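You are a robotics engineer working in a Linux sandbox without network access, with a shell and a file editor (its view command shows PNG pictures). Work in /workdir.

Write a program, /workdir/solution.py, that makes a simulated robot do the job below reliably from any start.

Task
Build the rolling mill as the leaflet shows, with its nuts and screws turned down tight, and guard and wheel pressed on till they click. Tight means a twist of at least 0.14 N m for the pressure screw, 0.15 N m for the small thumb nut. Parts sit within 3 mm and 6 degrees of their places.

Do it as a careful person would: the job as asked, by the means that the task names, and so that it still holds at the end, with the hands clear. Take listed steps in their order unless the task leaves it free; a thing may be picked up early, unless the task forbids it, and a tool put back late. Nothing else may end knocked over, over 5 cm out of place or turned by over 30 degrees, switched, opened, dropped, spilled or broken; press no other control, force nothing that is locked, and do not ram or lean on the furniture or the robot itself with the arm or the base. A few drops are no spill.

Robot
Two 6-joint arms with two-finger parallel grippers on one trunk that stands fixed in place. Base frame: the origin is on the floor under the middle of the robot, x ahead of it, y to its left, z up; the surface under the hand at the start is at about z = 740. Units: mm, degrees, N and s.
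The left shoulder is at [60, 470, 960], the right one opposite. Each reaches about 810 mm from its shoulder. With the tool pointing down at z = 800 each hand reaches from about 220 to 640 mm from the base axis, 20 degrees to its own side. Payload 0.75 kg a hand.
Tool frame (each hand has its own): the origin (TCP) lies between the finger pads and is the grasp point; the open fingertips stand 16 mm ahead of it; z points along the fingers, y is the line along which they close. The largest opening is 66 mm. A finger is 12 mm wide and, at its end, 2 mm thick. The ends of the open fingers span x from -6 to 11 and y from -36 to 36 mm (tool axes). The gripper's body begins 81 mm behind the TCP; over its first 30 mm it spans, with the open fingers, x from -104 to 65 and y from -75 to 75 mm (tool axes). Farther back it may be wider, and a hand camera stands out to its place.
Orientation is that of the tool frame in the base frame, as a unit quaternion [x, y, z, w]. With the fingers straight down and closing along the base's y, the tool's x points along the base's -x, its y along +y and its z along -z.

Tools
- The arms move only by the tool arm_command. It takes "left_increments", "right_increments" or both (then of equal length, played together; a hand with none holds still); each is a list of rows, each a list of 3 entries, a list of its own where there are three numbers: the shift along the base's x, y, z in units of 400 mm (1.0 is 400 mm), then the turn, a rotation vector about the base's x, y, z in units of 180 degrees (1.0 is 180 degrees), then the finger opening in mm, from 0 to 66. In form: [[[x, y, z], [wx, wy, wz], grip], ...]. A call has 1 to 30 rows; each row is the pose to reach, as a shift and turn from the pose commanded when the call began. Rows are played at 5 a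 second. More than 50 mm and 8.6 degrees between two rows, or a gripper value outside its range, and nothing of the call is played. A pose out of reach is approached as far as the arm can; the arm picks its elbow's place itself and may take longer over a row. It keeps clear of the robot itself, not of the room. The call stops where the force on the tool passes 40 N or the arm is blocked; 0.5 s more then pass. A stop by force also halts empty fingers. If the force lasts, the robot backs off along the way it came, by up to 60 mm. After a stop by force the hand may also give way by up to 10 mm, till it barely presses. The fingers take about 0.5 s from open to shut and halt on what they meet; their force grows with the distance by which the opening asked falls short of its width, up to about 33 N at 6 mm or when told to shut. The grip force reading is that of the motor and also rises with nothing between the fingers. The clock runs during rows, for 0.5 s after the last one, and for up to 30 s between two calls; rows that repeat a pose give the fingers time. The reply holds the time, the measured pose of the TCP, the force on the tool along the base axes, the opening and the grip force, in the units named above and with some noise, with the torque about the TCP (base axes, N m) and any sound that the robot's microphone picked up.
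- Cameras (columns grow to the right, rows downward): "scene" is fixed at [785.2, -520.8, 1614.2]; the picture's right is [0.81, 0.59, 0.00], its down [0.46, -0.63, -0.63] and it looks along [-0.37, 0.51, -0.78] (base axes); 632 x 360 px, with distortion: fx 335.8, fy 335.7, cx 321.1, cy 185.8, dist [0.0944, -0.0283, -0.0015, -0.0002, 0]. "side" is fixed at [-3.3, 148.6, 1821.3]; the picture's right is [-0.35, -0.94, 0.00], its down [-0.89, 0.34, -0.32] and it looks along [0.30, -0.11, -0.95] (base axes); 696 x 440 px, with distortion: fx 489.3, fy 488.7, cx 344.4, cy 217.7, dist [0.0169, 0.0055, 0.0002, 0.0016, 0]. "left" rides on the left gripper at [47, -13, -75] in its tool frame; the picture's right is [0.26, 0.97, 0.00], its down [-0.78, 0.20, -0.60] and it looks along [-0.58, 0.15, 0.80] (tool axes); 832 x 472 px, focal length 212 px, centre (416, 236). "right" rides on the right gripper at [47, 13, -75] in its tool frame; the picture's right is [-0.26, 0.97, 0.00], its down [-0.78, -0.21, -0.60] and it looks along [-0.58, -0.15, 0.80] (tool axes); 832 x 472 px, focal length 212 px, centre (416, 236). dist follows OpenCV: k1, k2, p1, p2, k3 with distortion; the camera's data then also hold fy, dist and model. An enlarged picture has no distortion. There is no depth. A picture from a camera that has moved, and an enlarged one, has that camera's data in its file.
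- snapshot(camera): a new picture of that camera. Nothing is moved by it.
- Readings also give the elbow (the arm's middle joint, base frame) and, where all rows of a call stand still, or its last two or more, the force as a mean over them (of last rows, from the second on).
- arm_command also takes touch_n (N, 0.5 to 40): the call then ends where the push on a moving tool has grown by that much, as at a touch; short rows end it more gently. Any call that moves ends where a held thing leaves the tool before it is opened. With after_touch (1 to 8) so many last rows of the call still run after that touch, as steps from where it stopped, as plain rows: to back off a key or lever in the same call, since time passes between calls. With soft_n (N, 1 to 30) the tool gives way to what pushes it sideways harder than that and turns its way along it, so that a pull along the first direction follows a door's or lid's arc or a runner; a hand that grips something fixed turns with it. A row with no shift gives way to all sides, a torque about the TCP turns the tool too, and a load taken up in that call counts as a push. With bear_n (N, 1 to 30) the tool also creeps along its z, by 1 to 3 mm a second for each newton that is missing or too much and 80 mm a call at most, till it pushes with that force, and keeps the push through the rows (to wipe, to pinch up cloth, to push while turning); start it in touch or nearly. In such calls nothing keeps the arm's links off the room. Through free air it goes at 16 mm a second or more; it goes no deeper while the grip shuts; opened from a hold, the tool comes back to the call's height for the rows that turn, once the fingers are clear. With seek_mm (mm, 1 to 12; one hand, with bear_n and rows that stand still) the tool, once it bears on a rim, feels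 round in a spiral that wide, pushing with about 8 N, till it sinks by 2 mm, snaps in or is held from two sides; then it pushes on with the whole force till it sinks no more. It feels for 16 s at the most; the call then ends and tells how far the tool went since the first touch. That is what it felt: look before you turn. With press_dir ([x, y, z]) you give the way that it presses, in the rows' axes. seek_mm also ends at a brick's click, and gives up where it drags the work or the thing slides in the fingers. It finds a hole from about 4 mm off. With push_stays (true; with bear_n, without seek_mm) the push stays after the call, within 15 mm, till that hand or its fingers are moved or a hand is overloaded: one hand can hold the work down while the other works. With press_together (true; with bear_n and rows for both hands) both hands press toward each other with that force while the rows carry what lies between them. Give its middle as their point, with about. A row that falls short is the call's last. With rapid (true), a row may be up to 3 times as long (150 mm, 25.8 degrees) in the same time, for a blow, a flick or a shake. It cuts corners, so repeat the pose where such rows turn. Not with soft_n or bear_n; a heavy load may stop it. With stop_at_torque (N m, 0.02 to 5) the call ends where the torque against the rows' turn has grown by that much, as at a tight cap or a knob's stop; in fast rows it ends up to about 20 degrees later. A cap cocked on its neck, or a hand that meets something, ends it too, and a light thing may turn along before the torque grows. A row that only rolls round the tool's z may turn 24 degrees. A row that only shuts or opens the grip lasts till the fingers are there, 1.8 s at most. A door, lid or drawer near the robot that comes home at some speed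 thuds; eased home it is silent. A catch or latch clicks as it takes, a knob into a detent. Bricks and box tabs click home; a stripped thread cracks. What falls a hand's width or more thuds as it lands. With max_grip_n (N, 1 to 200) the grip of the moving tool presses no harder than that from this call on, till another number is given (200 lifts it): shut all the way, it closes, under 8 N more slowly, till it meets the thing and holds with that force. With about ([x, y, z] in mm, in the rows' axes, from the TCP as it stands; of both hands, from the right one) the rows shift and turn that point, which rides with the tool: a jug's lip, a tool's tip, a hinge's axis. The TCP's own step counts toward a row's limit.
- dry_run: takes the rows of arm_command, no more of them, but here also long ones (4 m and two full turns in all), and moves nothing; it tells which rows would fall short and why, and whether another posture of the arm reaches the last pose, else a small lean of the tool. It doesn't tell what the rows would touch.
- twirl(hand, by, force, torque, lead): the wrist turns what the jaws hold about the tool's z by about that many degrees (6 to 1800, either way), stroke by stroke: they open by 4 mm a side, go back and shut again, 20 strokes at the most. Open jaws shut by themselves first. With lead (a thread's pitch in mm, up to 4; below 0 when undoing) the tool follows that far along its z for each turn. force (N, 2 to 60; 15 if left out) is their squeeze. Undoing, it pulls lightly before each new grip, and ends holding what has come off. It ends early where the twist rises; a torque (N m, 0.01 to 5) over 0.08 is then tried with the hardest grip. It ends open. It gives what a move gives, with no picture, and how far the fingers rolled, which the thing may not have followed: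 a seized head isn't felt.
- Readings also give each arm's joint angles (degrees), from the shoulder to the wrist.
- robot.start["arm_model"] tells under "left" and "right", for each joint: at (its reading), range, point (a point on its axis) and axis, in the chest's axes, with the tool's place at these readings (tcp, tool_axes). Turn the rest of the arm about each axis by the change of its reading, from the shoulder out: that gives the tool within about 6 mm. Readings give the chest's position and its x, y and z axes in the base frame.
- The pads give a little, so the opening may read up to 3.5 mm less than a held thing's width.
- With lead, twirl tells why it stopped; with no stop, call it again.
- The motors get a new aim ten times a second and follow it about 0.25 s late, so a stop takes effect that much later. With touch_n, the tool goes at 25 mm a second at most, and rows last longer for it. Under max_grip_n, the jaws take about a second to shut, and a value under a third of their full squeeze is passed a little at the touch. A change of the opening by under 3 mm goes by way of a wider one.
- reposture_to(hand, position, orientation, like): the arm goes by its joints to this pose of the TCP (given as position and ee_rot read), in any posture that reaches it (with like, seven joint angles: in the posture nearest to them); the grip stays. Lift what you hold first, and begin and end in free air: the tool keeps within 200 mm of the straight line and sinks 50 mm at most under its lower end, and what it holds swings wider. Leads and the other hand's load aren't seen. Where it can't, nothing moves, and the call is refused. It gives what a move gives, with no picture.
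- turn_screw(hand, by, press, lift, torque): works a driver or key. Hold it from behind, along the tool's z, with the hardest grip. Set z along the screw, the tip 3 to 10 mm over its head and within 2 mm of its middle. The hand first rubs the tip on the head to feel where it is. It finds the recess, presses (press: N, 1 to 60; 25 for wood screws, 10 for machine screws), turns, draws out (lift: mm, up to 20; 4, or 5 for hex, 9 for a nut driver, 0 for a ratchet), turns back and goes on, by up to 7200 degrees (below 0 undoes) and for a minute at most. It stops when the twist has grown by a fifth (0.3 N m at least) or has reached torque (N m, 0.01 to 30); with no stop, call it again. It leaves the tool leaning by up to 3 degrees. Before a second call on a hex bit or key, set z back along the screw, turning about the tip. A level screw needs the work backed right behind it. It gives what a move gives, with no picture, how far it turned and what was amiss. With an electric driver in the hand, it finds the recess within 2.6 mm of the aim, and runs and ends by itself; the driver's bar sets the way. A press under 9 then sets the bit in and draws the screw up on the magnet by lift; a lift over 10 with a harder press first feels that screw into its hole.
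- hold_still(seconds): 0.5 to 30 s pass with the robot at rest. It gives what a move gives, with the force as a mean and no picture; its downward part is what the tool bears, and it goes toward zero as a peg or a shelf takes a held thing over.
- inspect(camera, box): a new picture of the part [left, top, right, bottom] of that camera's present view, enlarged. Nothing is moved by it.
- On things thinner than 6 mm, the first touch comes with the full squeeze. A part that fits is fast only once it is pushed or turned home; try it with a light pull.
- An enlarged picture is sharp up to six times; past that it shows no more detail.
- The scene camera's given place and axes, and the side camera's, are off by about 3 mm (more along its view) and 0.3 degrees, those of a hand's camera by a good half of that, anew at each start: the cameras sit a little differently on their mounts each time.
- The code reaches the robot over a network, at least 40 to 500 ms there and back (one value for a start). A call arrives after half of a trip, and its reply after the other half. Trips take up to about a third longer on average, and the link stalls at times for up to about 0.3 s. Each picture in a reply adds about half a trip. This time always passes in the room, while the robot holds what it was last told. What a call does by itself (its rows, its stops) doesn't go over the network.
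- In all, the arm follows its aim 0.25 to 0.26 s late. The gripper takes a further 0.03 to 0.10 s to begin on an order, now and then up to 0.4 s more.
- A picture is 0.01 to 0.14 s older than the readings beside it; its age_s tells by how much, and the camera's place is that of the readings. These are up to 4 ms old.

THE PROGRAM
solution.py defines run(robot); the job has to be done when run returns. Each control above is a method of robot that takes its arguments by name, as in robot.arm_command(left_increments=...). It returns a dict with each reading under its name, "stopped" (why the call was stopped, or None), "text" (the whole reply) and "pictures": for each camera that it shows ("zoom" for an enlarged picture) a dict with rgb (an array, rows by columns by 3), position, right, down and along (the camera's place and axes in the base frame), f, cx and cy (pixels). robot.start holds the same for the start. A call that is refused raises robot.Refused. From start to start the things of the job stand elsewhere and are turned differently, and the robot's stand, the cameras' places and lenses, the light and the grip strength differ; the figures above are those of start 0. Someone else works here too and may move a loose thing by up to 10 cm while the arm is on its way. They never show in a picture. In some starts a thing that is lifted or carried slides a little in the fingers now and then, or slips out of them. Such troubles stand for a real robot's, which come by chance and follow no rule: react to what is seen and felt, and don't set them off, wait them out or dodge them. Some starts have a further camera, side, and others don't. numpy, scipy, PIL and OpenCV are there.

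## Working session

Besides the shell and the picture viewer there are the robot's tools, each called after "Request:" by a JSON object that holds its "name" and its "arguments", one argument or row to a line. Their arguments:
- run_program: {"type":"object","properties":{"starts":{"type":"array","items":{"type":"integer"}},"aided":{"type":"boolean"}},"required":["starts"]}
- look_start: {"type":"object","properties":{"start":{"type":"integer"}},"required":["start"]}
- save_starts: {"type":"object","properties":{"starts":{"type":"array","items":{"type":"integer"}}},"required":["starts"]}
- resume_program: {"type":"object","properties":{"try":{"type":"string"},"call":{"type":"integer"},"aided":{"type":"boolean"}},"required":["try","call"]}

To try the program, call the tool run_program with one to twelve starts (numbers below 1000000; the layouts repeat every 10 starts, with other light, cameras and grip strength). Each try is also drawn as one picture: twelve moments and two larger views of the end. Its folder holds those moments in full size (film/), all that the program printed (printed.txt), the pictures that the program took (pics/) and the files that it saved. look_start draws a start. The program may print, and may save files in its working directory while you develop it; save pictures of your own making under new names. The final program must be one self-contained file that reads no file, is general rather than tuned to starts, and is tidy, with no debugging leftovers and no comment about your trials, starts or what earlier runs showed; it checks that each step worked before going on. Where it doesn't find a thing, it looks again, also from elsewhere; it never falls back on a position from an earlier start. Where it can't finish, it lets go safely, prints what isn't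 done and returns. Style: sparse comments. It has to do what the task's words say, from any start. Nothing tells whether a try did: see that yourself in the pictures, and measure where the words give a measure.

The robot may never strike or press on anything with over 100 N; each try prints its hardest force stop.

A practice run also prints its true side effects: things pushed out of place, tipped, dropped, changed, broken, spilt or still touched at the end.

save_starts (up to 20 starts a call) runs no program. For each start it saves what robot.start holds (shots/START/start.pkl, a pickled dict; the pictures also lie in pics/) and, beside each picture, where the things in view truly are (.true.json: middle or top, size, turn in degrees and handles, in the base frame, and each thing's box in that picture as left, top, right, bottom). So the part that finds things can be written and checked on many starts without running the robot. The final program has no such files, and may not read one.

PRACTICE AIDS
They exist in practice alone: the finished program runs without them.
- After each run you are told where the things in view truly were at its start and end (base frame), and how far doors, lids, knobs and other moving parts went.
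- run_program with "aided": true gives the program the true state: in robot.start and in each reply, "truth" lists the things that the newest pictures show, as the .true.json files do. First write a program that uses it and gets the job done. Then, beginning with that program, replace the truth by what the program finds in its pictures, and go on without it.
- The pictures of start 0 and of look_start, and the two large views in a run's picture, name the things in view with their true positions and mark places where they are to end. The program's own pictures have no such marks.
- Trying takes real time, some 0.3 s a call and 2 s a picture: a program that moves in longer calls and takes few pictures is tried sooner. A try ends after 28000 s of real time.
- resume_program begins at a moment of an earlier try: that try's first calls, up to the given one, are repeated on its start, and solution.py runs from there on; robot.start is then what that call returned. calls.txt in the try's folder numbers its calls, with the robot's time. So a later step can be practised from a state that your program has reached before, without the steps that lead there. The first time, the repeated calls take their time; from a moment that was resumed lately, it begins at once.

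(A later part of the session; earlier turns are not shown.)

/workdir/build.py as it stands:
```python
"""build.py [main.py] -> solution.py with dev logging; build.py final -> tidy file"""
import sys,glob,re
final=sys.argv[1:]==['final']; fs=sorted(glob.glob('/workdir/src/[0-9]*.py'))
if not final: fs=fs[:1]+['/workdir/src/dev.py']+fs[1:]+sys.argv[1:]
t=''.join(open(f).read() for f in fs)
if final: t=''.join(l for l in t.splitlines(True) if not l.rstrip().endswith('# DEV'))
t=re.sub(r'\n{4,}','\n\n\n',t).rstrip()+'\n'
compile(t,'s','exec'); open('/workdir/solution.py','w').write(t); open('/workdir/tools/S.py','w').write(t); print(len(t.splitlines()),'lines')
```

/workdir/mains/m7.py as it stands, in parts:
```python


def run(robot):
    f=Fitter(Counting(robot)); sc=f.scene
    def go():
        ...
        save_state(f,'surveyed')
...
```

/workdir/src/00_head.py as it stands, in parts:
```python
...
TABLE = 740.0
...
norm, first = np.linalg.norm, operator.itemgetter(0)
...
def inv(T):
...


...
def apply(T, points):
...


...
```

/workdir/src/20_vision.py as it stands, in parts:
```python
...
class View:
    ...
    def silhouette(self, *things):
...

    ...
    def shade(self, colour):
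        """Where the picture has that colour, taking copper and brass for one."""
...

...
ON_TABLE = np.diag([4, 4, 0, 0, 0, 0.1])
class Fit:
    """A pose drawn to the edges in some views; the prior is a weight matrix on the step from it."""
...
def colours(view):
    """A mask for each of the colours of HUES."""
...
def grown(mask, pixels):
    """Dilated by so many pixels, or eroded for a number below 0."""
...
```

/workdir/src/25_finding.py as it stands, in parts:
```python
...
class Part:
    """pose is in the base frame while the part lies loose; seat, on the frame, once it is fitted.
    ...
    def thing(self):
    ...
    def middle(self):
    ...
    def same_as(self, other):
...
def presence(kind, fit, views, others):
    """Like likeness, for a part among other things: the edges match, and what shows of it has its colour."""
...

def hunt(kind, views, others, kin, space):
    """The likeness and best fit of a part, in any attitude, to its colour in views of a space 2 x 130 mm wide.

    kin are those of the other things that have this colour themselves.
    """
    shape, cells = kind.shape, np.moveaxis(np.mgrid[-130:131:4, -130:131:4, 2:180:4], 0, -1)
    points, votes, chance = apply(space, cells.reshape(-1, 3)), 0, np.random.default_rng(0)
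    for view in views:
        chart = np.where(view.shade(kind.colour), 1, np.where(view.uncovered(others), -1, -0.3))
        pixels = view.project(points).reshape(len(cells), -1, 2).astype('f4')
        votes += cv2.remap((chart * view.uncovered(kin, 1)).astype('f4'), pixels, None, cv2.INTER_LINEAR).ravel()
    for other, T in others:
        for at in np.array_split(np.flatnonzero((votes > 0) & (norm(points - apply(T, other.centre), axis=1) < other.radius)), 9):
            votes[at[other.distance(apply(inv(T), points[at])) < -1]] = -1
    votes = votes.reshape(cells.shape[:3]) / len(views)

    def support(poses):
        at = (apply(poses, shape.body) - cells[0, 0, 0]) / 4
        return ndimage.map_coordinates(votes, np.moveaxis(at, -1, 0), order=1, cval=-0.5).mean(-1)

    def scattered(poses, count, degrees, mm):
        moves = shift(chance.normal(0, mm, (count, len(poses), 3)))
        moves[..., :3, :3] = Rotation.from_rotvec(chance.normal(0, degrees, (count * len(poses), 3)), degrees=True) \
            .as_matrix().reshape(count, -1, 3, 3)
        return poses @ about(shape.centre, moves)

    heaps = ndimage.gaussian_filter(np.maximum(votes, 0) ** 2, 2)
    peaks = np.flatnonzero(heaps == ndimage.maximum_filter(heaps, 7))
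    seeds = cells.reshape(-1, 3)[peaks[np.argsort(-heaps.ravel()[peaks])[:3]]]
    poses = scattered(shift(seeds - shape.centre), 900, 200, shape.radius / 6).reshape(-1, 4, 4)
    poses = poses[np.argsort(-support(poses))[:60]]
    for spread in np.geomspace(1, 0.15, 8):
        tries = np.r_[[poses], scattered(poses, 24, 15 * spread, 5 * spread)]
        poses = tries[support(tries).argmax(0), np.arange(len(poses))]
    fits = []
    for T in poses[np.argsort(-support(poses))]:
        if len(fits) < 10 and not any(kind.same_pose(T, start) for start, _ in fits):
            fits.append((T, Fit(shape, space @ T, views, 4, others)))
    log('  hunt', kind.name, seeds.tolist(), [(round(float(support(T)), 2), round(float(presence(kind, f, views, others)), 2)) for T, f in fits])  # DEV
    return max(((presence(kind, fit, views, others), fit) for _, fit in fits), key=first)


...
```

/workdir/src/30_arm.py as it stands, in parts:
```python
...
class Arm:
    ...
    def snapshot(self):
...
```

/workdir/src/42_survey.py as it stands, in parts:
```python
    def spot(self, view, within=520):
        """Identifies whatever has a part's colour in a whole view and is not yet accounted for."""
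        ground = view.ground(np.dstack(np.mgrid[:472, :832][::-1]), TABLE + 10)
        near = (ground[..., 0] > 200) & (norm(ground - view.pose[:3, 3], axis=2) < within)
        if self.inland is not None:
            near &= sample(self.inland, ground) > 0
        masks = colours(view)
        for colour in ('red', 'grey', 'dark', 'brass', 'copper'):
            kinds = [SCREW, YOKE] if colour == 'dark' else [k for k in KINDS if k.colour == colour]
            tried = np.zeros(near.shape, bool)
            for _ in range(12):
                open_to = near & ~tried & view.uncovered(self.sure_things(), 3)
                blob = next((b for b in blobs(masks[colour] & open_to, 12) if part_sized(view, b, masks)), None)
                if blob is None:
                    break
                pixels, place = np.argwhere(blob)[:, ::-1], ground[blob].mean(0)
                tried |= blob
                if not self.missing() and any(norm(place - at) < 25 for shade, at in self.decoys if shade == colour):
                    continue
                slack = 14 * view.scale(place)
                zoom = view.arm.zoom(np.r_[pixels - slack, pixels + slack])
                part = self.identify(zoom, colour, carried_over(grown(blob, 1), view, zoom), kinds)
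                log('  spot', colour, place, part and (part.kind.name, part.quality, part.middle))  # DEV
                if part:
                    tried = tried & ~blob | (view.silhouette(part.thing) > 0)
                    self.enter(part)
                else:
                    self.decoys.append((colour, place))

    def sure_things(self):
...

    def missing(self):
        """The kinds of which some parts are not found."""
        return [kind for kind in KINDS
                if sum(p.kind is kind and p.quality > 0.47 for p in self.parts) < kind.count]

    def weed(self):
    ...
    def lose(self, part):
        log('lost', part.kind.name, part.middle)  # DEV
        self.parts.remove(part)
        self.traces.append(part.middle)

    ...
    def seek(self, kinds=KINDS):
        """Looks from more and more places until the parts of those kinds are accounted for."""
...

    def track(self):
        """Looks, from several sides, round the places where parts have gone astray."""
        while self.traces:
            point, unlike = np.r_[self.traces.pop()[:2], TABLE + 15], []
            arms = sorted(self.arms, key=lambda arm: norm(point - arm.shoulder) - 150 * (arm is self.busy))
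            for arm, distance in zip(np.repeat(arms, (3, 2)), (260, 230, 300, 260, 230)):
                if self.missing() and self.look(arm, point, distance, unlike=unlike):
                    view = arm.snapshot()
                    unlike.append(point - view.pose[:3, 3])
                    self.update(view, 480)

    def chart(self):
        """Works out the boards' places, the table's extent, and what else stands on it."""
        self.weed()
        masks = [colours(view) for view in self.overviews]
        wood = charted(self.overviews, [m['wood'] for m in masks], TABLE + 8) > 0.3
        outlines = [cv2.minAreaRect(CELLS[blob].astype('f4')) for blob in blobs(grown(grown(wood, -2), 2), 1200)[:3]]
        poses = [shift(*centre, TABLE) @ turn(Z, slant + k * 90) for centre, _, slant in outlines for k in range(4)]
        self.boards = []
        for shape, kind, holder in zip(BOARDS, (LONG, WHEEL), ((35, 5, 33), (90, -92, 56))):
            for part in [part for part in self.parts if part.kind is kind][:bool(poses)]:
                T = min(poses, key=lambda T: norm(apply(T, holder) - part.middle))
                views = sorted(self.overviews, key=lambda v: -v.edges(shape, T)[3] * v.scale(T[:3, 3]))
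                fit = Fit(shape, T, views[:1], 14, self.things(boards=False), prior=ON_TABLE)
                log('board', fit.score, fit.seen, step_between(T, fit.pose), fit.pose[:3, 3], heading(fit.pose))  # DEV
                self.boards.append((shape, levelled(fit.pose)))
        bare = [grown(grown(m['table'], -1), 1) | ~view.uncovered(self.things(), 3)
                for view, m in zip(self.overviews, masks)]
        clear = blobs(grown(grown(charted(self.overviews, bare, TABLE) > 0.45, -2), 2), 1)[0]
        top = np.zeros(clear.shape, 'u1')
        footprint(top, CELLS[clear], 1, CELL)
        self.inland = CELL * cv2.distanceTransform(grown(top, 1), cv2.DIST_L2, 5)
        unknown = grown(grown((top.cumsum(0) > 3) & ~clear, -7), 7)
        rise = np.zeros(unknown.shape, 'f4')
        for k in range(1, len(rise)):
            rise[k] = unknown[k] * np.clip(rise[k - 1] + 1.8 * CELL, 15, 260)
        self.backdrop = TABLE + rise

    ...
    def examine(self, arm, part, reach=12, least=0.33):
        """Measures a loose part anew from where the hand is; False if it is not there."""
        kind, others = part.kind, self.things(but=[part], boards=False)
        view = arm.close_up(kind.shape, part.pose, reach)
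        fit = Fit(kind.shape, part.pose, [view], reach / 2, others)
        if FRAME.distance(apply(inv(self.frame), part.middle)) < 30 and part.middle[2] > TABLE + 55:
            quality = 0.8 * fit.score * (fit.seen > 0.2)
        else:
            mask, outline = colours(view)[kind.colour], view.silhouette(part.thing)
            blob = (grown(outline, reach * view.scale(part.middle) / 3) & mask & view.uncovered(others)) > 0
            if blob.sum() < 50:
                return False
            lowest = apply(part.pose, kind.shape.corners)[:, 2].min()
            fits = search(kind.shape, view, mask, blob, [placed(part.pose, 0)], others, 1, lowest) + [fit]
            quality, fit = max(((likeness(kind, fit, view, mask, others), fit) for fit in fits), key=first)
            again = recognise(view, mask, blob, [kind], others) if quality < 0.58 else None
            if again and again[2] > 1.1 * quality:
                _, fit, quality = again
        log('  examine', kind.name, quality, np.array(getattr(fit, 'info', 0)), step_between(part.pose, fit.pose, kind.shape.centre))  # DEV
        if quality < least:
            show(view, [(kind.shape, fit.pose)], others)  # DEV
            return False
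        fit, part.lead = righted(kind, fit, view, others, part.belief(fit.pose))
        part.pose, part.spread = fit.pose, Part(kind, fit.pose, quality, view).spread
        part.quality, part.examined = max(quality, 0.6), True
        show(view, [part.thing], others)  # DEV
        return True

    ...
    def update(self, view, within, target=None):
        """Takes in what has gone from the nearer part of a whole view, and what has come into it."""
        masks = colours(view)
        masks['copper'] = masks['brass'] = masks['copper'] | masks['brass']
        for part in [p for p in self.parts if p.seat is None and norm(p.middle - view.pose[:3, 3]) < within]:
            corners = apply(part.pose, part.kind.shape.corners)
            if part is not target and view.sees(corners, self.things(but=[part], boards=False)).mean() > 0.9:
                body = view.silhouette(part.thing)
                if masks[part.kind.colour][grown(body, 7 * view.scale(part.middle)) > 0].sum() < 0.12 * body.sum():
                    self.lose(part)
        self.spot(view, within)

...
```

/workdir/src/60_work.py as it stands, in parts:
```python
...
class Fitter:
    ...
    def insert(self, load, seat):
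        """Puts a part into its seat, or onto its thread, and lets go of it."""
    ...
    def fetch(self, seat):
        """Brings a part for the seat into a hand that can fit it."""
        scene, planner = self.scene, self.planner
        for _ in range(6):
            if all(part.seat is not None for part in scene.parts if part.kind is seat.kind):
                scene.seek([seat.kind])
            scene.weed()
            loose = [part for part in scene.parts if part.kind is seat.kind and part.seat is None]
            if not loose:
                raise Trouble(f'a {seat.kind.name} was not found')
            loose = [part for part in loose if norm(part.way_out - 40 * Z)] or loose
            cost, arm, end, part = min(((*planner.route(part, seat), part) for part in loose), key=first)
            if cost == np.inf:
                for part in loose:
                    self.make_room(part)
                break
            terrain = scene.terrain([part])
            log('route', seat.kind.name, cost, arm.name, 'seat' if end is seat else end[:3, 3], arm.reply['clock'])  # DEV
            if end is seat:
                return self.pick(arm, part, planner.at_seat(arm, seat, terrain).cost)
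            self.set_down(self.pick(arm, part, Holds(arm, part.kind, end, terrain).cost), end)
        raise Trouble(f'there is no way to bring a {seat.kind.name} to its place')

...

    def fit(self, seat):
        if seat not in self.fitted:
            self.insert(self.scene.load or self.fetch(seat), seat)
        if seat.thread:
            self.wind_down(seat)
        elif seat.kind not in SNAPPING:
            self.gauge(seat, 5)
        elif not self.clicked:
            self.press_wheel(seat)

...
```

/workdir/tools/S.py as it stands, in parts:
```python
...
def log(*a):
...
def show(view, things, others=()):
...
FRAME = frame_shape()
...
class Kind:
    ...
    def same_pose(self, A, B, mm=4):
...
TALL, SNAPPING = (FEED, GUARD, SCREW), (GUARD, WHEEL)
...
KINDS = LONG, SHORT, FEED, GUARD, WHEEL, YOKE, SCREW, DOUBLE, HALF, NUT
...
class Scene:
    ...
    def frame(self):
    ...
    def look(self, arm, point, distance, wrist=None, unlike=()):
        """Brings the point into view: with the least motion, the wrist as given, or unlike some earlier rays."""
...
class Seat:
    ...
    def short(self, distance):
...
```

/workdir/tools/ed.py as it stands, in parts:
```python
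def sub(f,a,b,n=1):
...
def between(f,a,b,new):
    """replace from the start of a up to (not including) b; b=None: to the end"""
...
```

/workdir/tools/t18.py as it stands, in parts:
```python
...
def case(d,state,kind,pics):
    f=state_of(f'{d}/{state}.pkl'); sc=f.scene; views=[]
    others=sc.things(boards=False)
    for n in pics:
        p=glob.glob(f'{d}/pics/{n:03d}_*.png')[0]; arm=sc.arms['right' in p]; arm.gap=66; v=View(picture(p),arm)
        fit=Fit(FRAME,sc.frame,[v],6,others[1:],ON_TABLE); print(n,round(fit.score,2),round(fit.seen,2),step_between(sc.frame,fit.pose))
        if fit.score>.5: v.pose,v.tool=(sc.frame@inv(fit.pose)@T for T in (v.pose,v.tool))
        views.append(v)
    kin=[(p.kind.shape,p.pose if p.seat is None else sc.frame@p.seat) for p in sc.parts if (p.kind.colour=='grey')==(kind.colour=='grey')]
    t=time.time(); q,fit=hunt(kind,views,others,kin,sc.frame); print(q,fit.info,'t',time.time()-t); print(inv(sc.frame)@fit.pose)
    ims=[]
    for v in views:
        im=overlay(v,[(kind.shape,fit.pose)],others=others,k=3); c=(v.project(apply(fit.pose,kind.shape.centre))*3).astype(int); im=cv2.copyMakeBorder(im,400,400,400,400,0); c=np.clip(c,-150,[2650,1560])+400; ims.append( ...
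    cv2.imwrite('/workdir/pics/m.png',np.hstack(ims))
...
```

```bash
cd /workdir && cat > /tmp/e.py <<'EOT'
import sys; sys.path.insert(0,'/workdir/tools')
from ed import *
sub('42_survey.py','''    def missing(self):
        """The kinds of which some parts are not found."""
        return [kind for kind in KINDS
                if sum(p.kind is kind and p.quality > 0.47 for p in self.parts) < kind.count]
''','''    def missing(self, least=0.47):
        """The kinds of which some parts are not found."""
        return [kind for kind in KINDS if sum(p.kind is kind and p.quality > least for p in self.parts) < kind.count]
''')
sub('42_survey.py','self.traces.append(part.middle)','self.traces.append((part.kind, part.middle))')
between('42_survey.py','    def track(self):','    def chart(self):','''    def track(self):
        """Looks round the places where parts have gone astray."""
        while self.traces:
            self.rummage(*self.traces.pop())

    def rummage(self, kind, place):
        """Looks at a place from several sides; a part that no one view shows is sought in all of them together."""
        point, views = np.r_[place[:2], TABLE + 15], []
        arms = sorted(self.arms, key=lambda arm: norm(point - arm.shoulder) - 150 * (arm is self.busy))
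        for arm, distance in zip(np.repeat(arms, (3, 2)), (260, 230, 300, 260, 230)):
            if kind not in self.missing(0.57):
                return
            if self.look(arm, point, distance, unlike=[point - view.pose[:3, 3] for view in views]):
                views.append(arm.snapshot())
                self.update(views[-1], 480)
        if kind not in self.missing(0.57) or len(views) < 2:
            return
        others = self.sure_things()
        for view in views:
            fit = Fit(FRAME, self.frame, [view], 6, others[1:], ON_TABLE)
            if fit.score > 0.5:
                view.pose, view.tool = self.frame @ inv(fit.pose) @ np.array([view.pose, view.tool])
        quality, fit = hunt(kind, views, others, np.r_[place[:2], TABLE])
        log('rummage', kind.name, quality, np.array(fit.info), (inv(self.frame) @ fit.pose)[:3])  # DEV
        [show(view, [(kind.shape, fit.pose)], others) for view in views]  # DEV
        if quality > 0.5:
            part = Part(kind, fit.pose, max(quality, 0.6), views[0])
            self.parts = [p for p in self.parts if p.quality > 0.57 or not p.same_as(part)] + [part]

''')
sub('42_survey.py','''        if FRAME.distance(apply(inv(self.frame), part.middle)) < 30 and part.middle[2] > TABLE + 55:
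            quality = 0.8 * fit.score * (fit.seen > 0.2)
        else:
            mask, outline = colours(view)[kind.colour], view.silhouette(part.thing)
''','''        mask, outline = colours(view)[kind.colour], view.silhouette(part.thing)
        amid = part.middle[2] > TABLE + 55 or (outline & view.silhouette(others[0])).sum() > 0.6 * outline.sum()
        if amid and FRAME.distance(apply(inv(self.frame), part.middle)) < 30:
            quality = presence(kind, fit, [view], others)
        else:
''')
sub('42_survey.py','''        masks = colours(view)
        masks['copper'] = masks['brass'] = masks['copper'] | masks['brass']
        for part in [p for p in self.parts if p.seat is None and norm''','''        for part in [p for p in self.parts if p.seat is None and norm''')
sub('42_survey.py','if masks[part.kind.colour][grown(body, 7','if view.shade(part.kind.colour)[grown(body, 7')
sub('25_finding.py','''def hunt(kind, views, others, kin, space):
    """The likeness and best fit of a part, in any attitude, to its colour in views of a space 2 x 130 mm wide.

    kin are those of the other things that have this colour themselves.
    """
    shape, cells = kind.shape, np.moveaxis(np.mgrid[-130:131:4, -130:131:4, 2:180:4], 0, -1)
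    points, votes, chance = apply(space, cells.reshape(-1, 3)), 0, np.random.default_rng(0)
''','''def hunt(kind, views, others, place):
    """The presence and best fit of a part, in any attitude, where several views of a place agree on its colour."""
    shape, cells = kind.shape, place + np.moveaxis(np.mgrid[-130:131:4, -130:131:4, 2:180:4], 0, -1)
    points, votes, chance = cells.reshape(-1, 3), 0, np.random.default_rng(0)
    like = [k.shape for k in KINDS if k.colour == kind.colour or {k.colour, kind.colour} == {'brass', 'copper'}]
    kin = [thing for thing in others if thing[0] in like]
''')
sub('25_finding.py','''        for at in np.array_split(np.flatnonzero((votes > 0) & (norm(points - apply(T, other.centre), axis=1) < other.radius)), 9):
''','''        near = (votes > 0) & (norm(points - apply(T, other.centre), axis=1) < other.radius)
        for at in np.array_split(np.flatnonzero(near), 9):
''')
sub('25_finding.py','seeds = cells.reshape(-1, 3)[peaks','seeds = points[peaks')
sub('25_finding.py','Fit(shape, space @ T, views','Fit(shape, T, views')
sub('60_work.py','''            if all(part.seat is not None for part in scene.parts if part.kind is seat.kind):
                scene.seek([seat.kind])
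''','''            if all(part.seat is not None for part in scene.parts if part.kind is seat.kind):
                scene.seek([seat.kind])
                scene.rummage(seat.kind, scene.frame[:3, 3])
''')
sub('60_work.py','''    def fit(self, seat):
        if seat not in self.fitted:
            self.insert''','''    def fallen_into(self, seat):
        """Takes a part that has slipped from the fingers right into the seat for fitted."""
        kind, pose = seat.kind, self.scene.frame @ seat.short(seat.thread)
        for part in self.scene.parts:
            stray = part.kind is kind and part.seat is None and not self.redone[seat] and kind not in SNAPPING
            if stray and not self.scene.load and kind.same_pose(part.pose, pose):
                part.seat, part.quality, self.fitted[seat] = seat.pose, 2, part
                return True
        return False

    def fit(self, seat):
        if seat not in self.fitted and not self.fallen_into(seat):
            self.insert''')
EOT
python3 /tmp/e.py && sed -i 's/q,fit=hunt(kind,views,others,kin,sc.frame)/q,fit=hunt(kind,views,others,np.r_[sc.frame[:2,3],TABLE])/' tools/t18.py && python3 build.py mains/m7.py && python3 tools/lint.py; cd tools && python3 mock.py 038_start44/hauled "[0,2,10,13,19]"; grep -n "t18" ~/.bash_history /tmp/bash_jobs.*/*/cmd 2>/dev/null | tail -5; grep -n "TROUBLE\|lost" ../runs/040_start49/log.txt | head -20; grep -n "TROUBLE\|lost" ../runs/039_start48/log.txt | head
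```

```text
2660 lines
attribute? holds items 2608
route half bearing 11.8 left [366.  78. 740.] 0
route half bearing 3.1 right seat 0
done 0 59
route long roller 28.9 left seat 27.1
done 2 102
route guard 14.7 right [330.  66. 740.] 62.5
route guard 1.6 left seat 107.6
done 10 184
route nut 1.3 right seat 139.6
done 13 214
route wheel 2.6 right seat 214.4
done 19 246
451:TROUBLE row 8 steps farther than a row can; nothing moved
452:TROUBLE the left arm cannot go there: it found no way there; nothing moved
453:TROUBLE row 2 steps farther than a row can; nothing moved
478:TROUBLE the left arm met something on its way
479:lost long roller [408.63 111.9 921.34]
664:TROUBLE a long roller was not found
789:TROUBLE a long roller was not found
912:TROUBLE a long roller was not found
1027:TROUBLE a long roller was not found
169:lost half bearing [344.06 30.97 752.82]
170:TROUBLE the half bearing is not where it was
743:TROUBLE the guard does not go home
811:TROUBLE the guard does not go home
888:TROUBLE the guard does not go home
959:TROUBLE the guard does not go home
1230:TROUBLE the nut is not in its place
1234:lost nut [299.57 -35.2 873.17]
1235:TROUBLE the nut is not where it was
1360:TROUBLE the nut does not get tight
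```

```bash
cd /workdir && rm -rf old/src_041 && cp -r src old/src_041 && python3 build.py mains/m7.py
```

```text
2660 lines
```

Request:
{"name": "run_program", "arguments": {
  "starts": [54,55,56,57]
}}

```text
start 54: the program ran to its end; ended at 2257 s after 1433 calls; force stops 0; side effects: none; picture: runs/041_start54/film.png
truly, at the start (base frame, mm): mill frame middle [535.0, -43.0, 810.0], turned -88.0 degrees; long roller middle [527.0, 214.0, 773.0], turned -3.0 degrees; short roller middle [591.0, 225.0, 773.0], turned -3.0 degrees; half bearing middle [530.0, 67.0, 748.0], turned -102.0 degrees; double bearing middle [415.0, 80.0, 756.0], turned 129.0 degrees; half bearing middle [465.0, 288.0, 757.0], turned -93.0 degrees; feed table middle [385.0, -288.0, 782.0], turned -52.0 degrees; cheek yoke middle [440.0, -367.0, 766.0], turned -90.0 degrees; half bearing middle [587.0, 120.0, 757.0], turned -70.0 degrees; double bearing middle [310.0, 25.0, 756.0], turned -98.0 degrees; half bearing middle [393.0, 291.0, 757.0], turned -93.0 degrees; feed table middle [506.0, -537.0, 773.0], turned -16.0 degrees; cheek yoke middle [341.0, -435.0, 758.0], turned -44.0 degrees; pressure screw middle [422.0, -207.0, 779.0], turned -157.0 degrees; small thumb nut middle [347.0, -77.0, 747.0], turned -6.0 degrees; small thumb nut middle [613.0, -356.0, 756.0], turned 73.0 degrees
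truly, at the end (base frame, mm): mill frame middle [376.0, -69.0, 810.0], turned -124.0 degrees; long roller middle [365.0, -84.0, 799.0], turned -34.0 degrees; short roller middle [373.0, -74.0, 832.0], turned 146.0 degrees; half bearing middle [344.0, -117.0, 792.0], turned -124.0 degrees; double bearing middle [344.0, -117.0, 816.0], turned -124.0 degrees; half bearing middle [344.0, -117.0, 841.0], turned 56.0 degrees; feed table middle [321.0, -46.0, 789.0], turned -124.0 degrees; cheek yoke middle [395.0, -41.0, 863.0], turned -125.0 degrees; half bearing middle [394.0, -41.0, 792.0], turned -124.0 degrees; half bearing middle [395.0, -41.0, 841.0], turned 56.0 degrees; feed table middle [417.0, -111.0, 789.0], turned -124.0 degrees; cheek yoke middle [344.0, -116.0, 863.0], turned -124.0 degrees; pressure screw middle [344.0, -116.0, 880.0], turned 155.0 degrees; small thumb nut middle [372.0, -136.0, 875.0], turned -175.0 degrees; small thumb nut middle [316.0, -98.0, 875.0], turned 10.0 degrees; pressure screw middle [395.0, -41.0, 880.0], turned 70.0 degrees
END 20 0

start 55: the program ran to its end; ended at 2539 s after 1388 calls; force stops 1, the hardest at 40 N; side effects: none; picture: runs/041_start55/film.png
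truly, at the start (base frame, mm): mill frame middle [427.0, 41.0, 810.0], turned 98.0 degrees; long roller middle [459.0, 260.0, 773.0], turned 0.0 degrees; short roller middle [522.0, 274.0, 773.0], turned 0.0 degrees; half bearing middle [277.0, -69.0, 748.0], turned -101.0 degrees; double bearing middle [475.0, 407.0, 752.0], turned 64.0 degrees; half bearing middle [393.0, 330.0, 757.0], turned -90.0 degrees; feed table middle [634.0, -247.0, 773.0], turned 8.0 degrees; cheek yoke middle [310.0, -437.0, 749.0], turned -64.0 degrees; half bearing middle [406.0, 422.0, 748.0], turned -173.0 degrees; double bearing middle [562.0, 79.0, 756.0], turned -101.0 degrees; half bearing middle [321.0, 330.0, 757.0], turned -90.0 degrees; feed table middle [423.0, -287.0, 782.0], turned 162.0 degrees; cheek yoke middle [400.0, -113.0, 749.0], turned -84.0 degrees; pressure screw middle [551.0, -98.0, 770.0], turned 50.0 degrees; small thumb nut middle [685.0, -350.0, 747.0], turned 14.0 degrees; small thumb nut middle [272.0, -119.0, 747.0], turned 1.0 degrees
truly, at the end (base frame, mm): mill frame middle [363.0, -12.0, 810.0], turned 97.0 degrees; long roller middle [360.0, 6.0, 799.0], turned -172.0 degrees; short roller middle [362.0, -7.0, 832.0], turned 8.0 degrees; half bearing middle [367.0, -45.0, 792.0], turned -82.0 degrees; double bearing middle [367.0, -45.0, 816.0], turned 98.0 degrees; half bearing middle [355.0, 45.0, 841.0], turned 97.0 degrees; feed table middle [419.0, 8.0, 789.0], turned 97.0 degrees; cheek yoke middle [354.0, 46.0, 863.0], turned 97.0 degrees; half bearing middle [355.0, 46.0, 792.0], turned -82.0 degrees; double bearing middle [355.0, 45.0, 816.0], turned -82.0 degrees; half bearing middle [367.0, -45.0, 841.0], turned 97.0 degrees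; feed table middle [304.0, -7.0, 789.0], turned 97.0 degrees; cheek yoke middle [368.0, -44.0, 863.0], turned 97.0 degrees; pressure screw middle [354.0, 46.0, 880.0], turned 71.0 degrees; small thumb nut middle [389.0, 49.0, 875.0], turned 38.0 degrees; small thumb nut middle [401.0, -41.0, 875.0], turned -144.0 degrees
END 20 0

start 56: the program ran to its end; ended at 2000 s after 1363 calls; force stops 0; side effects: hand wheel is still touched; picture: runs/041_start56/film.png
truly, at the start (base frame, mm): mill frame middle [398.0, -74.0, 810.0], turned 90.0 degrees; long roller middle [519.0, 212.0, 773.0], turned -2.0 degrees; short roller middle [583.0, 224.0, 773.0], turned -2.0 degrees; half bearing middle [411.0, 129.0, 757.0], turned 173.0 degrees; double bearing middle [407.0, 203.0, 765.0], turned -123.0 degrees; half bearing middle [456.0, 285.0, 757.0], turned -92.0 degrees; feed table middle [483.0, -261.0, 782.0], turned 47.0 degrees; cheek yoke middle [608.0, -229.0, 758.0], turned -173.0 degrees; half bearing middle [511.0, 335.0, 754.0], turned 161.0 degrees; double bearing middle [304.0, 53.0, 756.0], turned -26.0 degrees; half bearing middle [384.0, 287.0, 757.0], turned -92.0 degrees; feed table middle [565.0, -87.0, 773.0], turned -71.0 degrees; cheek yoke middle [367.0, -420.0, 758.0], turned -111.0 degrees; pressure screw middle [294.0, -347.0, 770.0], turned 147.0 degrees; small thumb nut middle [650.0, -328.0, 747.0], turned 149.0 degrees; small thumb nut middle [483.0, -417.0, 756.0], turned 91.0 degrees
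truly, at the end (base frame, mm): mill frame middle [379.0, -26.0, 810.0], turned 101.0 degrees; long roller middle [376.0, -8.0, 799.0], turned 11.0 degrees; short roller middle [379.0, -22.0, 832.0], turned 11.0 degrees; half bearing middle [368.0, 31.0, 792.0], turned -79.0 degrees; double bearing middle [386.0, -59.0, 816.0], turned 101.0 degrees; half bearing middle [386.0, -59.0, 841.0], turned 101.0 degrees; feed table middle [434.0, -3.0, 789.0], turned 101.0 degrees; cheek yoke middle [385.0, -58.0, 863.0], turned 101.0 degrees; half bearing middle [386.0, -59.0, 792.0], turned 101.0 degrees; double bearing middle [368.0, 30.0, 816.0], turned 101.0 degrees; half bearing middle [368.0, 30.0, 841.0], turned 101.0 degrees; feed table middle [320.0, -25.0, 789.0], turned -79.0 degrees; cheek yoke middle [369.0, 31.0, 863.0], turned 101.0 degrees; pressure screw middle [385.0, -58.0, 880.0], turned -170.0 degrees; small thumb nut middle [419.0, -53.0, 875.0], turned 157.0 degrees; small thumb nut middle [335.0, 24.0, 875.0], turned 143.0 degrees
FAILED 19 the wheel cannot be fitted as it is held
^
  File "solution.py", line 2275, in set_down
    raise Trouble(f'something is in the way of putting the {load.kind.name} down')
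<run_path>.Trouble: something is in the way of putting the wheel down

start 57: the program ran to its end; ended at 2570 s after 1357 calls; force stops 0; side effects: none; picture: runs/041_start57/film.png
truly, at the start (base frame, mm): mill frame middle [444.0, 111.0, 810.0], turned -93.0 degrees; long roller middle [459.0, 360.0, 773.0], turned 0.0 degrees; short roller middle [522.0, 374.0, 773.0], turned 0.0 degrees; half bearing middle [617.0, 447.0, 748.0], turned -79.0 degrees; double bearing middle [569.0, 240.0, 762.0], turned 22.0 degrees; half bearing middle [393.0, 430.0, 757.0], turned -90.0 degrees; feed table middle [323.0, -141.0, 782.0], turned -133.0 degrees; cheek yoke middle [442.0, -367.0, 749.0], turned -147.0 degrees; half bearing middle [314.0, 382.0, 757.0], turned 128.0 degrees; double bearing middle [395.0, 229.0, 761.0], turned -158.0 degrees; half bearing middle [321.0, 430.0, 757.0], turned -90.0 degrees; feed table middle [281.0, 72.0, 773.0], turned -161.0 degrees; cheek yoke middle [433.0, -135.0, 758.0], turned -160.0 degrees; pressure screw middle [456.0, -52.0, 779.0], turned 55.0 degrees; small thumb nut middle [298.0, -320.0, 747.0], turned 90.0 degrees; small thumb nut middle [487.0, -170.0, 756.0], turned -82.0 degrees
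truly, at the end (base frame, mm): mill frame middle [401.0, 130.0, 810.0], turned -84.0 degrees; long roller middle [403.0, 113.0, 799.0], turned 6.0 degrees; short roller middle [402.0, 124.0, 832.0], turned 6.0 degrees; half bearing middle [407.0, 73.0, 792.0], turned -84.0 degrees; double bearing middle [407.0, 73.0, 816.0], turned 96.0 degrees; half bearing middle [397.0, 164.0, 841.0], turned -84.0 degrees; feed table middle [344.0, 112.0, 789.0], turned -84.0 degrees; cheek yoke middle [407.0, 74.0, 863.0], turned 96.0 degrees; half bearing middle [397.0, 164.0, 792.0], turned 96.0 degrees; double bearing middle [397.0, 164.0, 816.0], turned -84.0 degrees; half bearing middle [407.0, 73.0, 841.0], turned 96.0 degrees; feed table middle [460.0, 125.0, 789.0], turned 96.0 degrees; cheek yoke middle [397.0, 165.0, 863.0], turned -84.0 degrees; pressure screw middle [407.0, 74.0, 880.0], turned 49.0 degrees; small thumb nut middle [373.0, 70.0, 875.0], turned -27.0 degrees; small thumb nut middle [363.0, 160.0, 875.0], turned 113.0 degrees
END 20 0
```

```bash
cd /workdir; for s in 54 55 56 57; do echo "== $s"; tools/T 41 $s; done
```

```text
== 54
169:haul 84.32 stay [499.38] (([35.55]), ([374., -77.]), -124, ['pressure screw', 'double bearing', 'double bearing', 'nut', 'nut'
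297:haul 26.26 stay [40.26] None
<336:0@497> <372:1@539> <419:2@593> <456:3@650> <497:4@700> <535:5@752> <576:6@809> <629:7@872> <663:8@926> <702:9@973> 776:SOUND 1076.30 heard: snap
<778:10@1082> <834:11@1139> 875:SOUND 1186.30 heard: pop
<881:12@1187> <979:13@1367> <1075:14@1546> <1161:15@1715> <1262:16@1900> <1320:17@2041> <1376:18@2184> 1388:TROUBLE the wheel is not in the fingers
1389:lost wheel [ 574.63 -401.22 836.98]
1390:STOP right 2205.90 row 1 : the held thing left the tool [-1.2 -0.7 0.2]
1426:SOUND 2247.30 heard: snap
<1428:19@2252> 
== 55
183:haul 86.87 stay [224.49] (([43.23]), ([363., 0.]), 98, ['half bearing'], [[[0.0, -0.6, -0.8], [45.5, 31.0, 62.0]], [[0.8, 0.0,
231:STOP right 315.10 row 7 : the force on the tool passed its limit at 40 N (the readings are from after the stop) [-16.3 -12.1 1
232:STOP left 315.10 row 7 : the force on the tool passed its limit at 40 N (the readings are from after the stop) [-0.4 -7.5 1.4]
238:haul 32.35 stay [46.35] None
<286:0@399> <322:1@460> <369:2@531> <406:3@591> <459:4@692> <497:5@753> <530:6@803> <570:7@871> <605:8@927> <660:9@1025> 706:SOUND 1092.50 heard: snap
<709:10@1101> 726:TROUBLE the hand met something by the yoke
<768:11@1172> <845:12@1280> 898:SHORT left 1469.80 , approached as far as the arm can: row 1 (row 1: the arm can't take that pose from this posture; short by 
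<899:13@1473> <955:14@1660> <1035:15@1895> <1138:16@2139> <1188:17@2300> <1239:18@2454> 1292:SOUND 2525.80 heard: snap
<1295:19@2532> 
== 56
202:haul 54.78 stay [152.63] (([41.44]), ([374., -11.]), 99, ['double bearing'], [[[-0.8, 0.0, -0.6], [45.5, -31.0, 62.0]], [[0.0,
243:haul 30.62 stay [44.62] None
<284:0@346> <329:1@389> <380:2@450> <416:3@496> <457:4@550> <501:5@600> <535:6@649> 590:UNSEAT half bearing
591:TROUBLE the half bearing is not in its place
<623:7@744> <655:8@776> <687:9@811> 735:SOUND 864.30 heard: snap
<737:10@870> <776:11@910> <824:12@959> <878:13@1105> <939:14@1249> <990:15@1390> 1004:TROUBLE the nut cannot be put down as it is held
1018:TROUBLE there is no way to bring a nut to its place
1022:TROUBLE there is no way to bring a nut to its place
<1097:16@1634> <1145:17@1770> <1195:18@1895> 1271:TROUBLE the wheel cannot be fitted as it is held
1272:TROUBLE the wheel cannot be fitted as it is held
1273:TROUBLE the wheel cannot be fitted as it is held
1274:TROUBLE the wheel cannot be fitted as it is held
1275:TROUBLE the wheel cannot be fitted as it is held
1276:TROUBLE the wheel cannot be fitted as it is held
1277:TROUBLE the wheel cannot be fitted as it is held
1278:TROUBLE the wheel cannot be fitted as it is held
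1279:FAILED 19 wheel the wheel cannot be fitted as it is held
1290:EXC File "solution.py", line 2525, in put_aside | return self.set_down(load, stops[np.argmin(costs)]) | File "solution.py", l

== 57
139:haul 61.45 stay [136.94] (([45.61]), ([407., 121.]), -84, ['double bearing'], [[[0.8, 0.0, -0.6], [-45.5, -31.0, 62.0]], [[-0.
181:haul 31.79 stay [45.79] None
<223:0@373> <263:1@423> <311:2@488> <350:3@543> <388:4@606> <433:5@670> 438:lost half bearing [397.67 432.61 754.31]
<472:6@726> <518:7@787> <555:8@845> <591:9@900> 671:SOUND 1034.90 heard: snap
<673:10@1042> <719:11@1123> 738:TROUBLE the fingers have missed the yoke
743:lost yoke [ 439.87 -133.7 758.07]
744:TROUBLE the yoke is not where it was
788:lost yoke [270.54 -5.02 786.59]
830:TROUBLE the yoke cannot be fitted as it is held
<878:12@1395> <944:13@1586> <999:14@1770> <1052:15@1935> <1127:16@2148> <1174:17@2299> 1180:lost pressure screw [539.14 -27.01 775.1 ]
1181:TROUBLE the pressure screw is not where it was
<1261:18@2506> 1292:SOUND 2555.80 heard: snap
<1295:19@2562> 
```

```bash
cd /workdir && G='creep\|righted\|home' tools/P 41 54 835 882; echo; G='creep\|home' tools/P 41 54 1376 1430
```

```text
route yoke 1.56 right seat 1139.60
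 examine yoke 0.78 [0.84 0.86 0. 1.] [1.55 -0.06 0.04 -1.73 3.38 9.49]
 [o128]pick right yoke [445.83 -364.15 766.51] cost 0.00 1.01 0.38 tilt 1.44 open 32.00 20 askew 0 lead 36.38
 gap 19.50 [-0.6 -0.5 7.]
 held yoke 0.77 0.68 [0.1 0.16 0.04 -0.4 0.49 0.08] 19.50
 [o129] frame 0.77 0.12 [-1.36 0.22 0.12 0.85 1.11 -2.]
 [o130] [o131] engage yoke (0, 0) depth 9 early 0.00
 within yoke in -1.47 short 28.47 < 20.40 aside 0.60 [0.71 0.69 28.46] [11.6 12.5 18.6] False
 within yoke in -1.45 short 28.45 < 20.40 aside 0.53 [0.64 0.73 28.44] [6.5 6.1 16.3] False
 held yoke 0.75 0.76 [0.06 0.83 0.14 0.08 0.02 -0.15] 19.50
 [o132] frame 0.82 0.08 [-0.47 -0.3 -0.17 -0.84 -1.74 -1.61]
 [o133] [o134] engage yoke (0, 0) depth 9 early 0.00
 within yoke in 10.26 short 16.74 < 20.40 aside 0.67 [0.53 0.38 16.74] [4. 4.6 2.6] False
 held yoke 0.76 0.76 [0.02 0.06 0.04 0.02 0.02 -0.04] 19.50
 [o135] within yoke in 10.22 short 16.78 < 20.40 aside 0.66 [0.51 0.41 16.78] [4. 4.6 2.6] False
 within yoke in 25.80 short 1.20 < 3.00 aside 1.21 [0.97 0.73 1.2] [9.9 11.5 13.2] False
 within yoke in 25.80 short 1.20 < 5.00 aside 1.21 [0.97 0.73 1.2] [9.9 11.5 13.2] False
SOUND 1186.30 heard: pop
 frame 0.75 0.12 [-0.97 -0.08 -0.1 -0.3 -0.59 -2.12]
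 [o136] [o137] [o138]gauge yoke [0.75 0.75 0.75 0.79 0.44 0.53 0.53] 0.98 [-1.31 0.92 -0.48 0.25 0.32 1.87] ray 18.31
DONE 12 yoke 1187.40
route nut 1.22 right seat 1187.40

DONE 18 pressure screw 2184.80
route wheel 2.81 right seat 2184.80
 examine wheel 0.73 [0.73 0.98 0. 1.] [0.21 -0.82 0.41 3.17 1.89 0.72]
 righted wheel 56.18 60.00
 [o230]pick right wheel [574.25 -401.08 795.98] cost 0.00 2.55 0.26 tilt 21.24 open 24.20 12.20 askew 0 lead 116.18
 gap 11.50 [-13.9 -2.1 3.]
TROUBLE the wheel is not in the fingers
lost wheel [574.63 -401.22 836.98]
STOP right 2205.90 stopped in row 1 (right hand): the held thing left the tool; the commanded pose is now the measured one [-1.2 -0.7 0.2]
 settle [0.03 -1.54 -0.23 3.89 -0.59 12.33] [0.07 -1.52 0.13 3.36 -0.13 12.49] 2209.10
 righted wheel 30.94 0.00
 spot red [604.53 -402.28 750.] ('wheel', (0.7951342923945368), ([577.66, -401.43, 795.66]))
 spot grey [532.09 -768.13 750.] None
 spot grey [685.64 -230.11 750.] None
route wheel 5.22 right seat 2212.00
 examine wheel 0.69 [0.72 1. 0.05 1.] [-1.22 -1. -0.15 -2.45 -0.41 1.37]
 righted wheel 31.20 30.94
 [o231]pick right wheel [575.84 -401.84 795.95] cost 1.81 2.61 0.26 tilt 5.01 open 24.20 12.20 askew 0 lead 62.14
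 gap 11.80 [-3.2 0. 2.3]
 righted wheel 66.90 60.00
 held wheel 0.78 0.75 [-0.35 -1.47 -0.04 0.08 0.46 -1.34] 11.80
 [o232] frame 0.67 0.13 [-0.19 0.32 0.28 1.91 0.68 0.22]
 [o233] [o234] engage wheel (0, 0) depth 6 early 0.00
 within wheel in 6.97 short 8.03 < 11.40 aside 0.33 [-4.3 -6.79 -0.23] [-12. -6.1 1.8] False
 righted wheel 57.13 60.00
 held wheel 0.80 0.73 [0.21 -0.29 0.06 -0.11 -0.13 -0.02] 11.80
 [o235] within wheel in 6.84 short 8.16 < 11.40 aside 0.44 [-4.31 -6.94 -0.3] [-12. -6.1 1.8] False
SOUND 2247.30 heard: snap
 snapped True [0.01 -0.09 0.35 1.07 0.32 -0.53] [-15.7 -8.5 4.]
DONE 19 wheel 2252.90
SAVED end clock 2256.60 call 1433
```

```bash
cd /workdir && G='creep\|home' tools/P 41 56 1195 1292
```

```text
DONE 18 pressure screw 1895.60
route wheel 5.74 right seat 1895.60
 examine wheel 0.75 [0.76 0.97 0. 1.] [0.64 -0.88 0.36 0.89 0.62 -0.34]
 righted wheel 36.44 60.00
 [o191]pick right wheel [568.36 -400.87 794.49] cost 2.25 2.96 0.76 tilt 32.48 open 24.20 12.20 askew 0 lead 96.44
 gap 11.70 [-11.8 -1.2 3.]
 righted wheel -2.53 60.00
 held wheel 0.76 0.47 [0.36 0.08 0.52 -2.44 -0.4 1.01] 11.70
 [o192] frame 0.66 0.25 [0.84 -0.11 0.38 -3.96 -0.35 1.72]
 [o193] [o194] engage wheel (0, 0) depth 6 early 0.00
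 within wheel in 4.14 short 10.86 < 11.40 aside 1.66 [-3.81 10.31 -0.] [5.3 16.1 -9.8] False
 righted wheel -8.51 57.47
 held wheel 0.55 0.47 [-0.14 -0.43 0.09 -0.63 -0.24 2.83] 11.70
 [o195] righted wheel -0.37 48.97
 held wheel 0.58 0.47 [0.13 -0.33 0.04 -0.33 -0.42 1.51] 11.70
 [o196] righted wheel 1.68 48.60
 held wheel 0.59 0.47 [0.01 -0.22 -0.04 -0.06 -0.06 0.31] 11.70
 [o197] frame 0.66 0.26 [0.8 -0.15 0.34 -3.61 -0.38 1.63]
 [o198] [o199] engage wheel (0, 0) depth 6 early 0.00
 within wheel in 5.55 short 9.45 < 11.40 aside 1.54 [-2.8 9.06 1.35] [2.4 10.1 -10.4] False
 righted wheel -22.01 50.28
 held wheel 0.44 0.48 [0.35 -0.34 0.34 -0.58 -0.36 -1.33] 11.80
 [o200] righted wheel -8.98 28.27
 held wheel 0.58 0.54 [-0.65 19.45 0.86 6.97 0.08 4.06] 11.70
 [o201] righted wheel -5.23 19.29
 held wheel 0.61 0.54 [-0.01 0.36 -0.02 -0.31 -0. -0.05] 11.70
 [o202] frame 0.67 0.25 [0.87 -0.05 0.37 -3.93 -0.39 1.71]
 [o203] [o204] engage wheel (1.2, 0) depth 6 early 0.00
 within wheel in 6.78 short 8.22 < 11.40 aside 1.45 [-0.63 8.25 1.12] [4.6 14.6 -10.3] False
 righted wheel -9.85 14.07
 held wheel 0.44 0.54 [0.25 0.58 0.28 -0.31 -0.61 1.91] 11.80
 [o205] righted wheel -13.21 4.22
 held wheel 0.60 0.58 [-111.51 -4.36 140.33 4.24 3.09 -1.43] 11.70
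 [o206]TROUBLE the wheel cannot be fitted as it is held
TROUBLE the wheel cannot be fitted as it is held
TROUBLE the wheel cannot be fitted as it is held
TROUBLE the wheel cannot be fitted as it is held
TROUBLE the wheel cannot be fitted as it is held
TROUBLE the wheel cannot be fitted as it is held
TROUBLE the wheel cannot be fitted as it is held
TROUBLE the wheel cannot be fitted as it is held
FAILED 19 wheel the wheel cannot be fitted as it is held
SAVED failed19 clock 1983.50 call 1353
 righted wheel 15.66 8.99
 held wheel 0.60 0.58 [0.12 -0.11 0.13 1.01 -0.13 0.26] 11.70
 [o207]set down wheel [0.12 -0.53 -0.11 0.73 -0.35 16.25] [-5.6 -0.4 21.]
EXC File "solution.py", line 2525, in put_aside | return self.set_down(load, stops[np.argmin(costs)]) | File "solution.py", line 2275, in set_down | r
SAVED end clock 2000.20 call 1363
```

```bash
cd /workdir && python3 tools/ov.py 41:56 3 640 191 192 194 195 196 200 201 205 206
```

```text
(no output)
```

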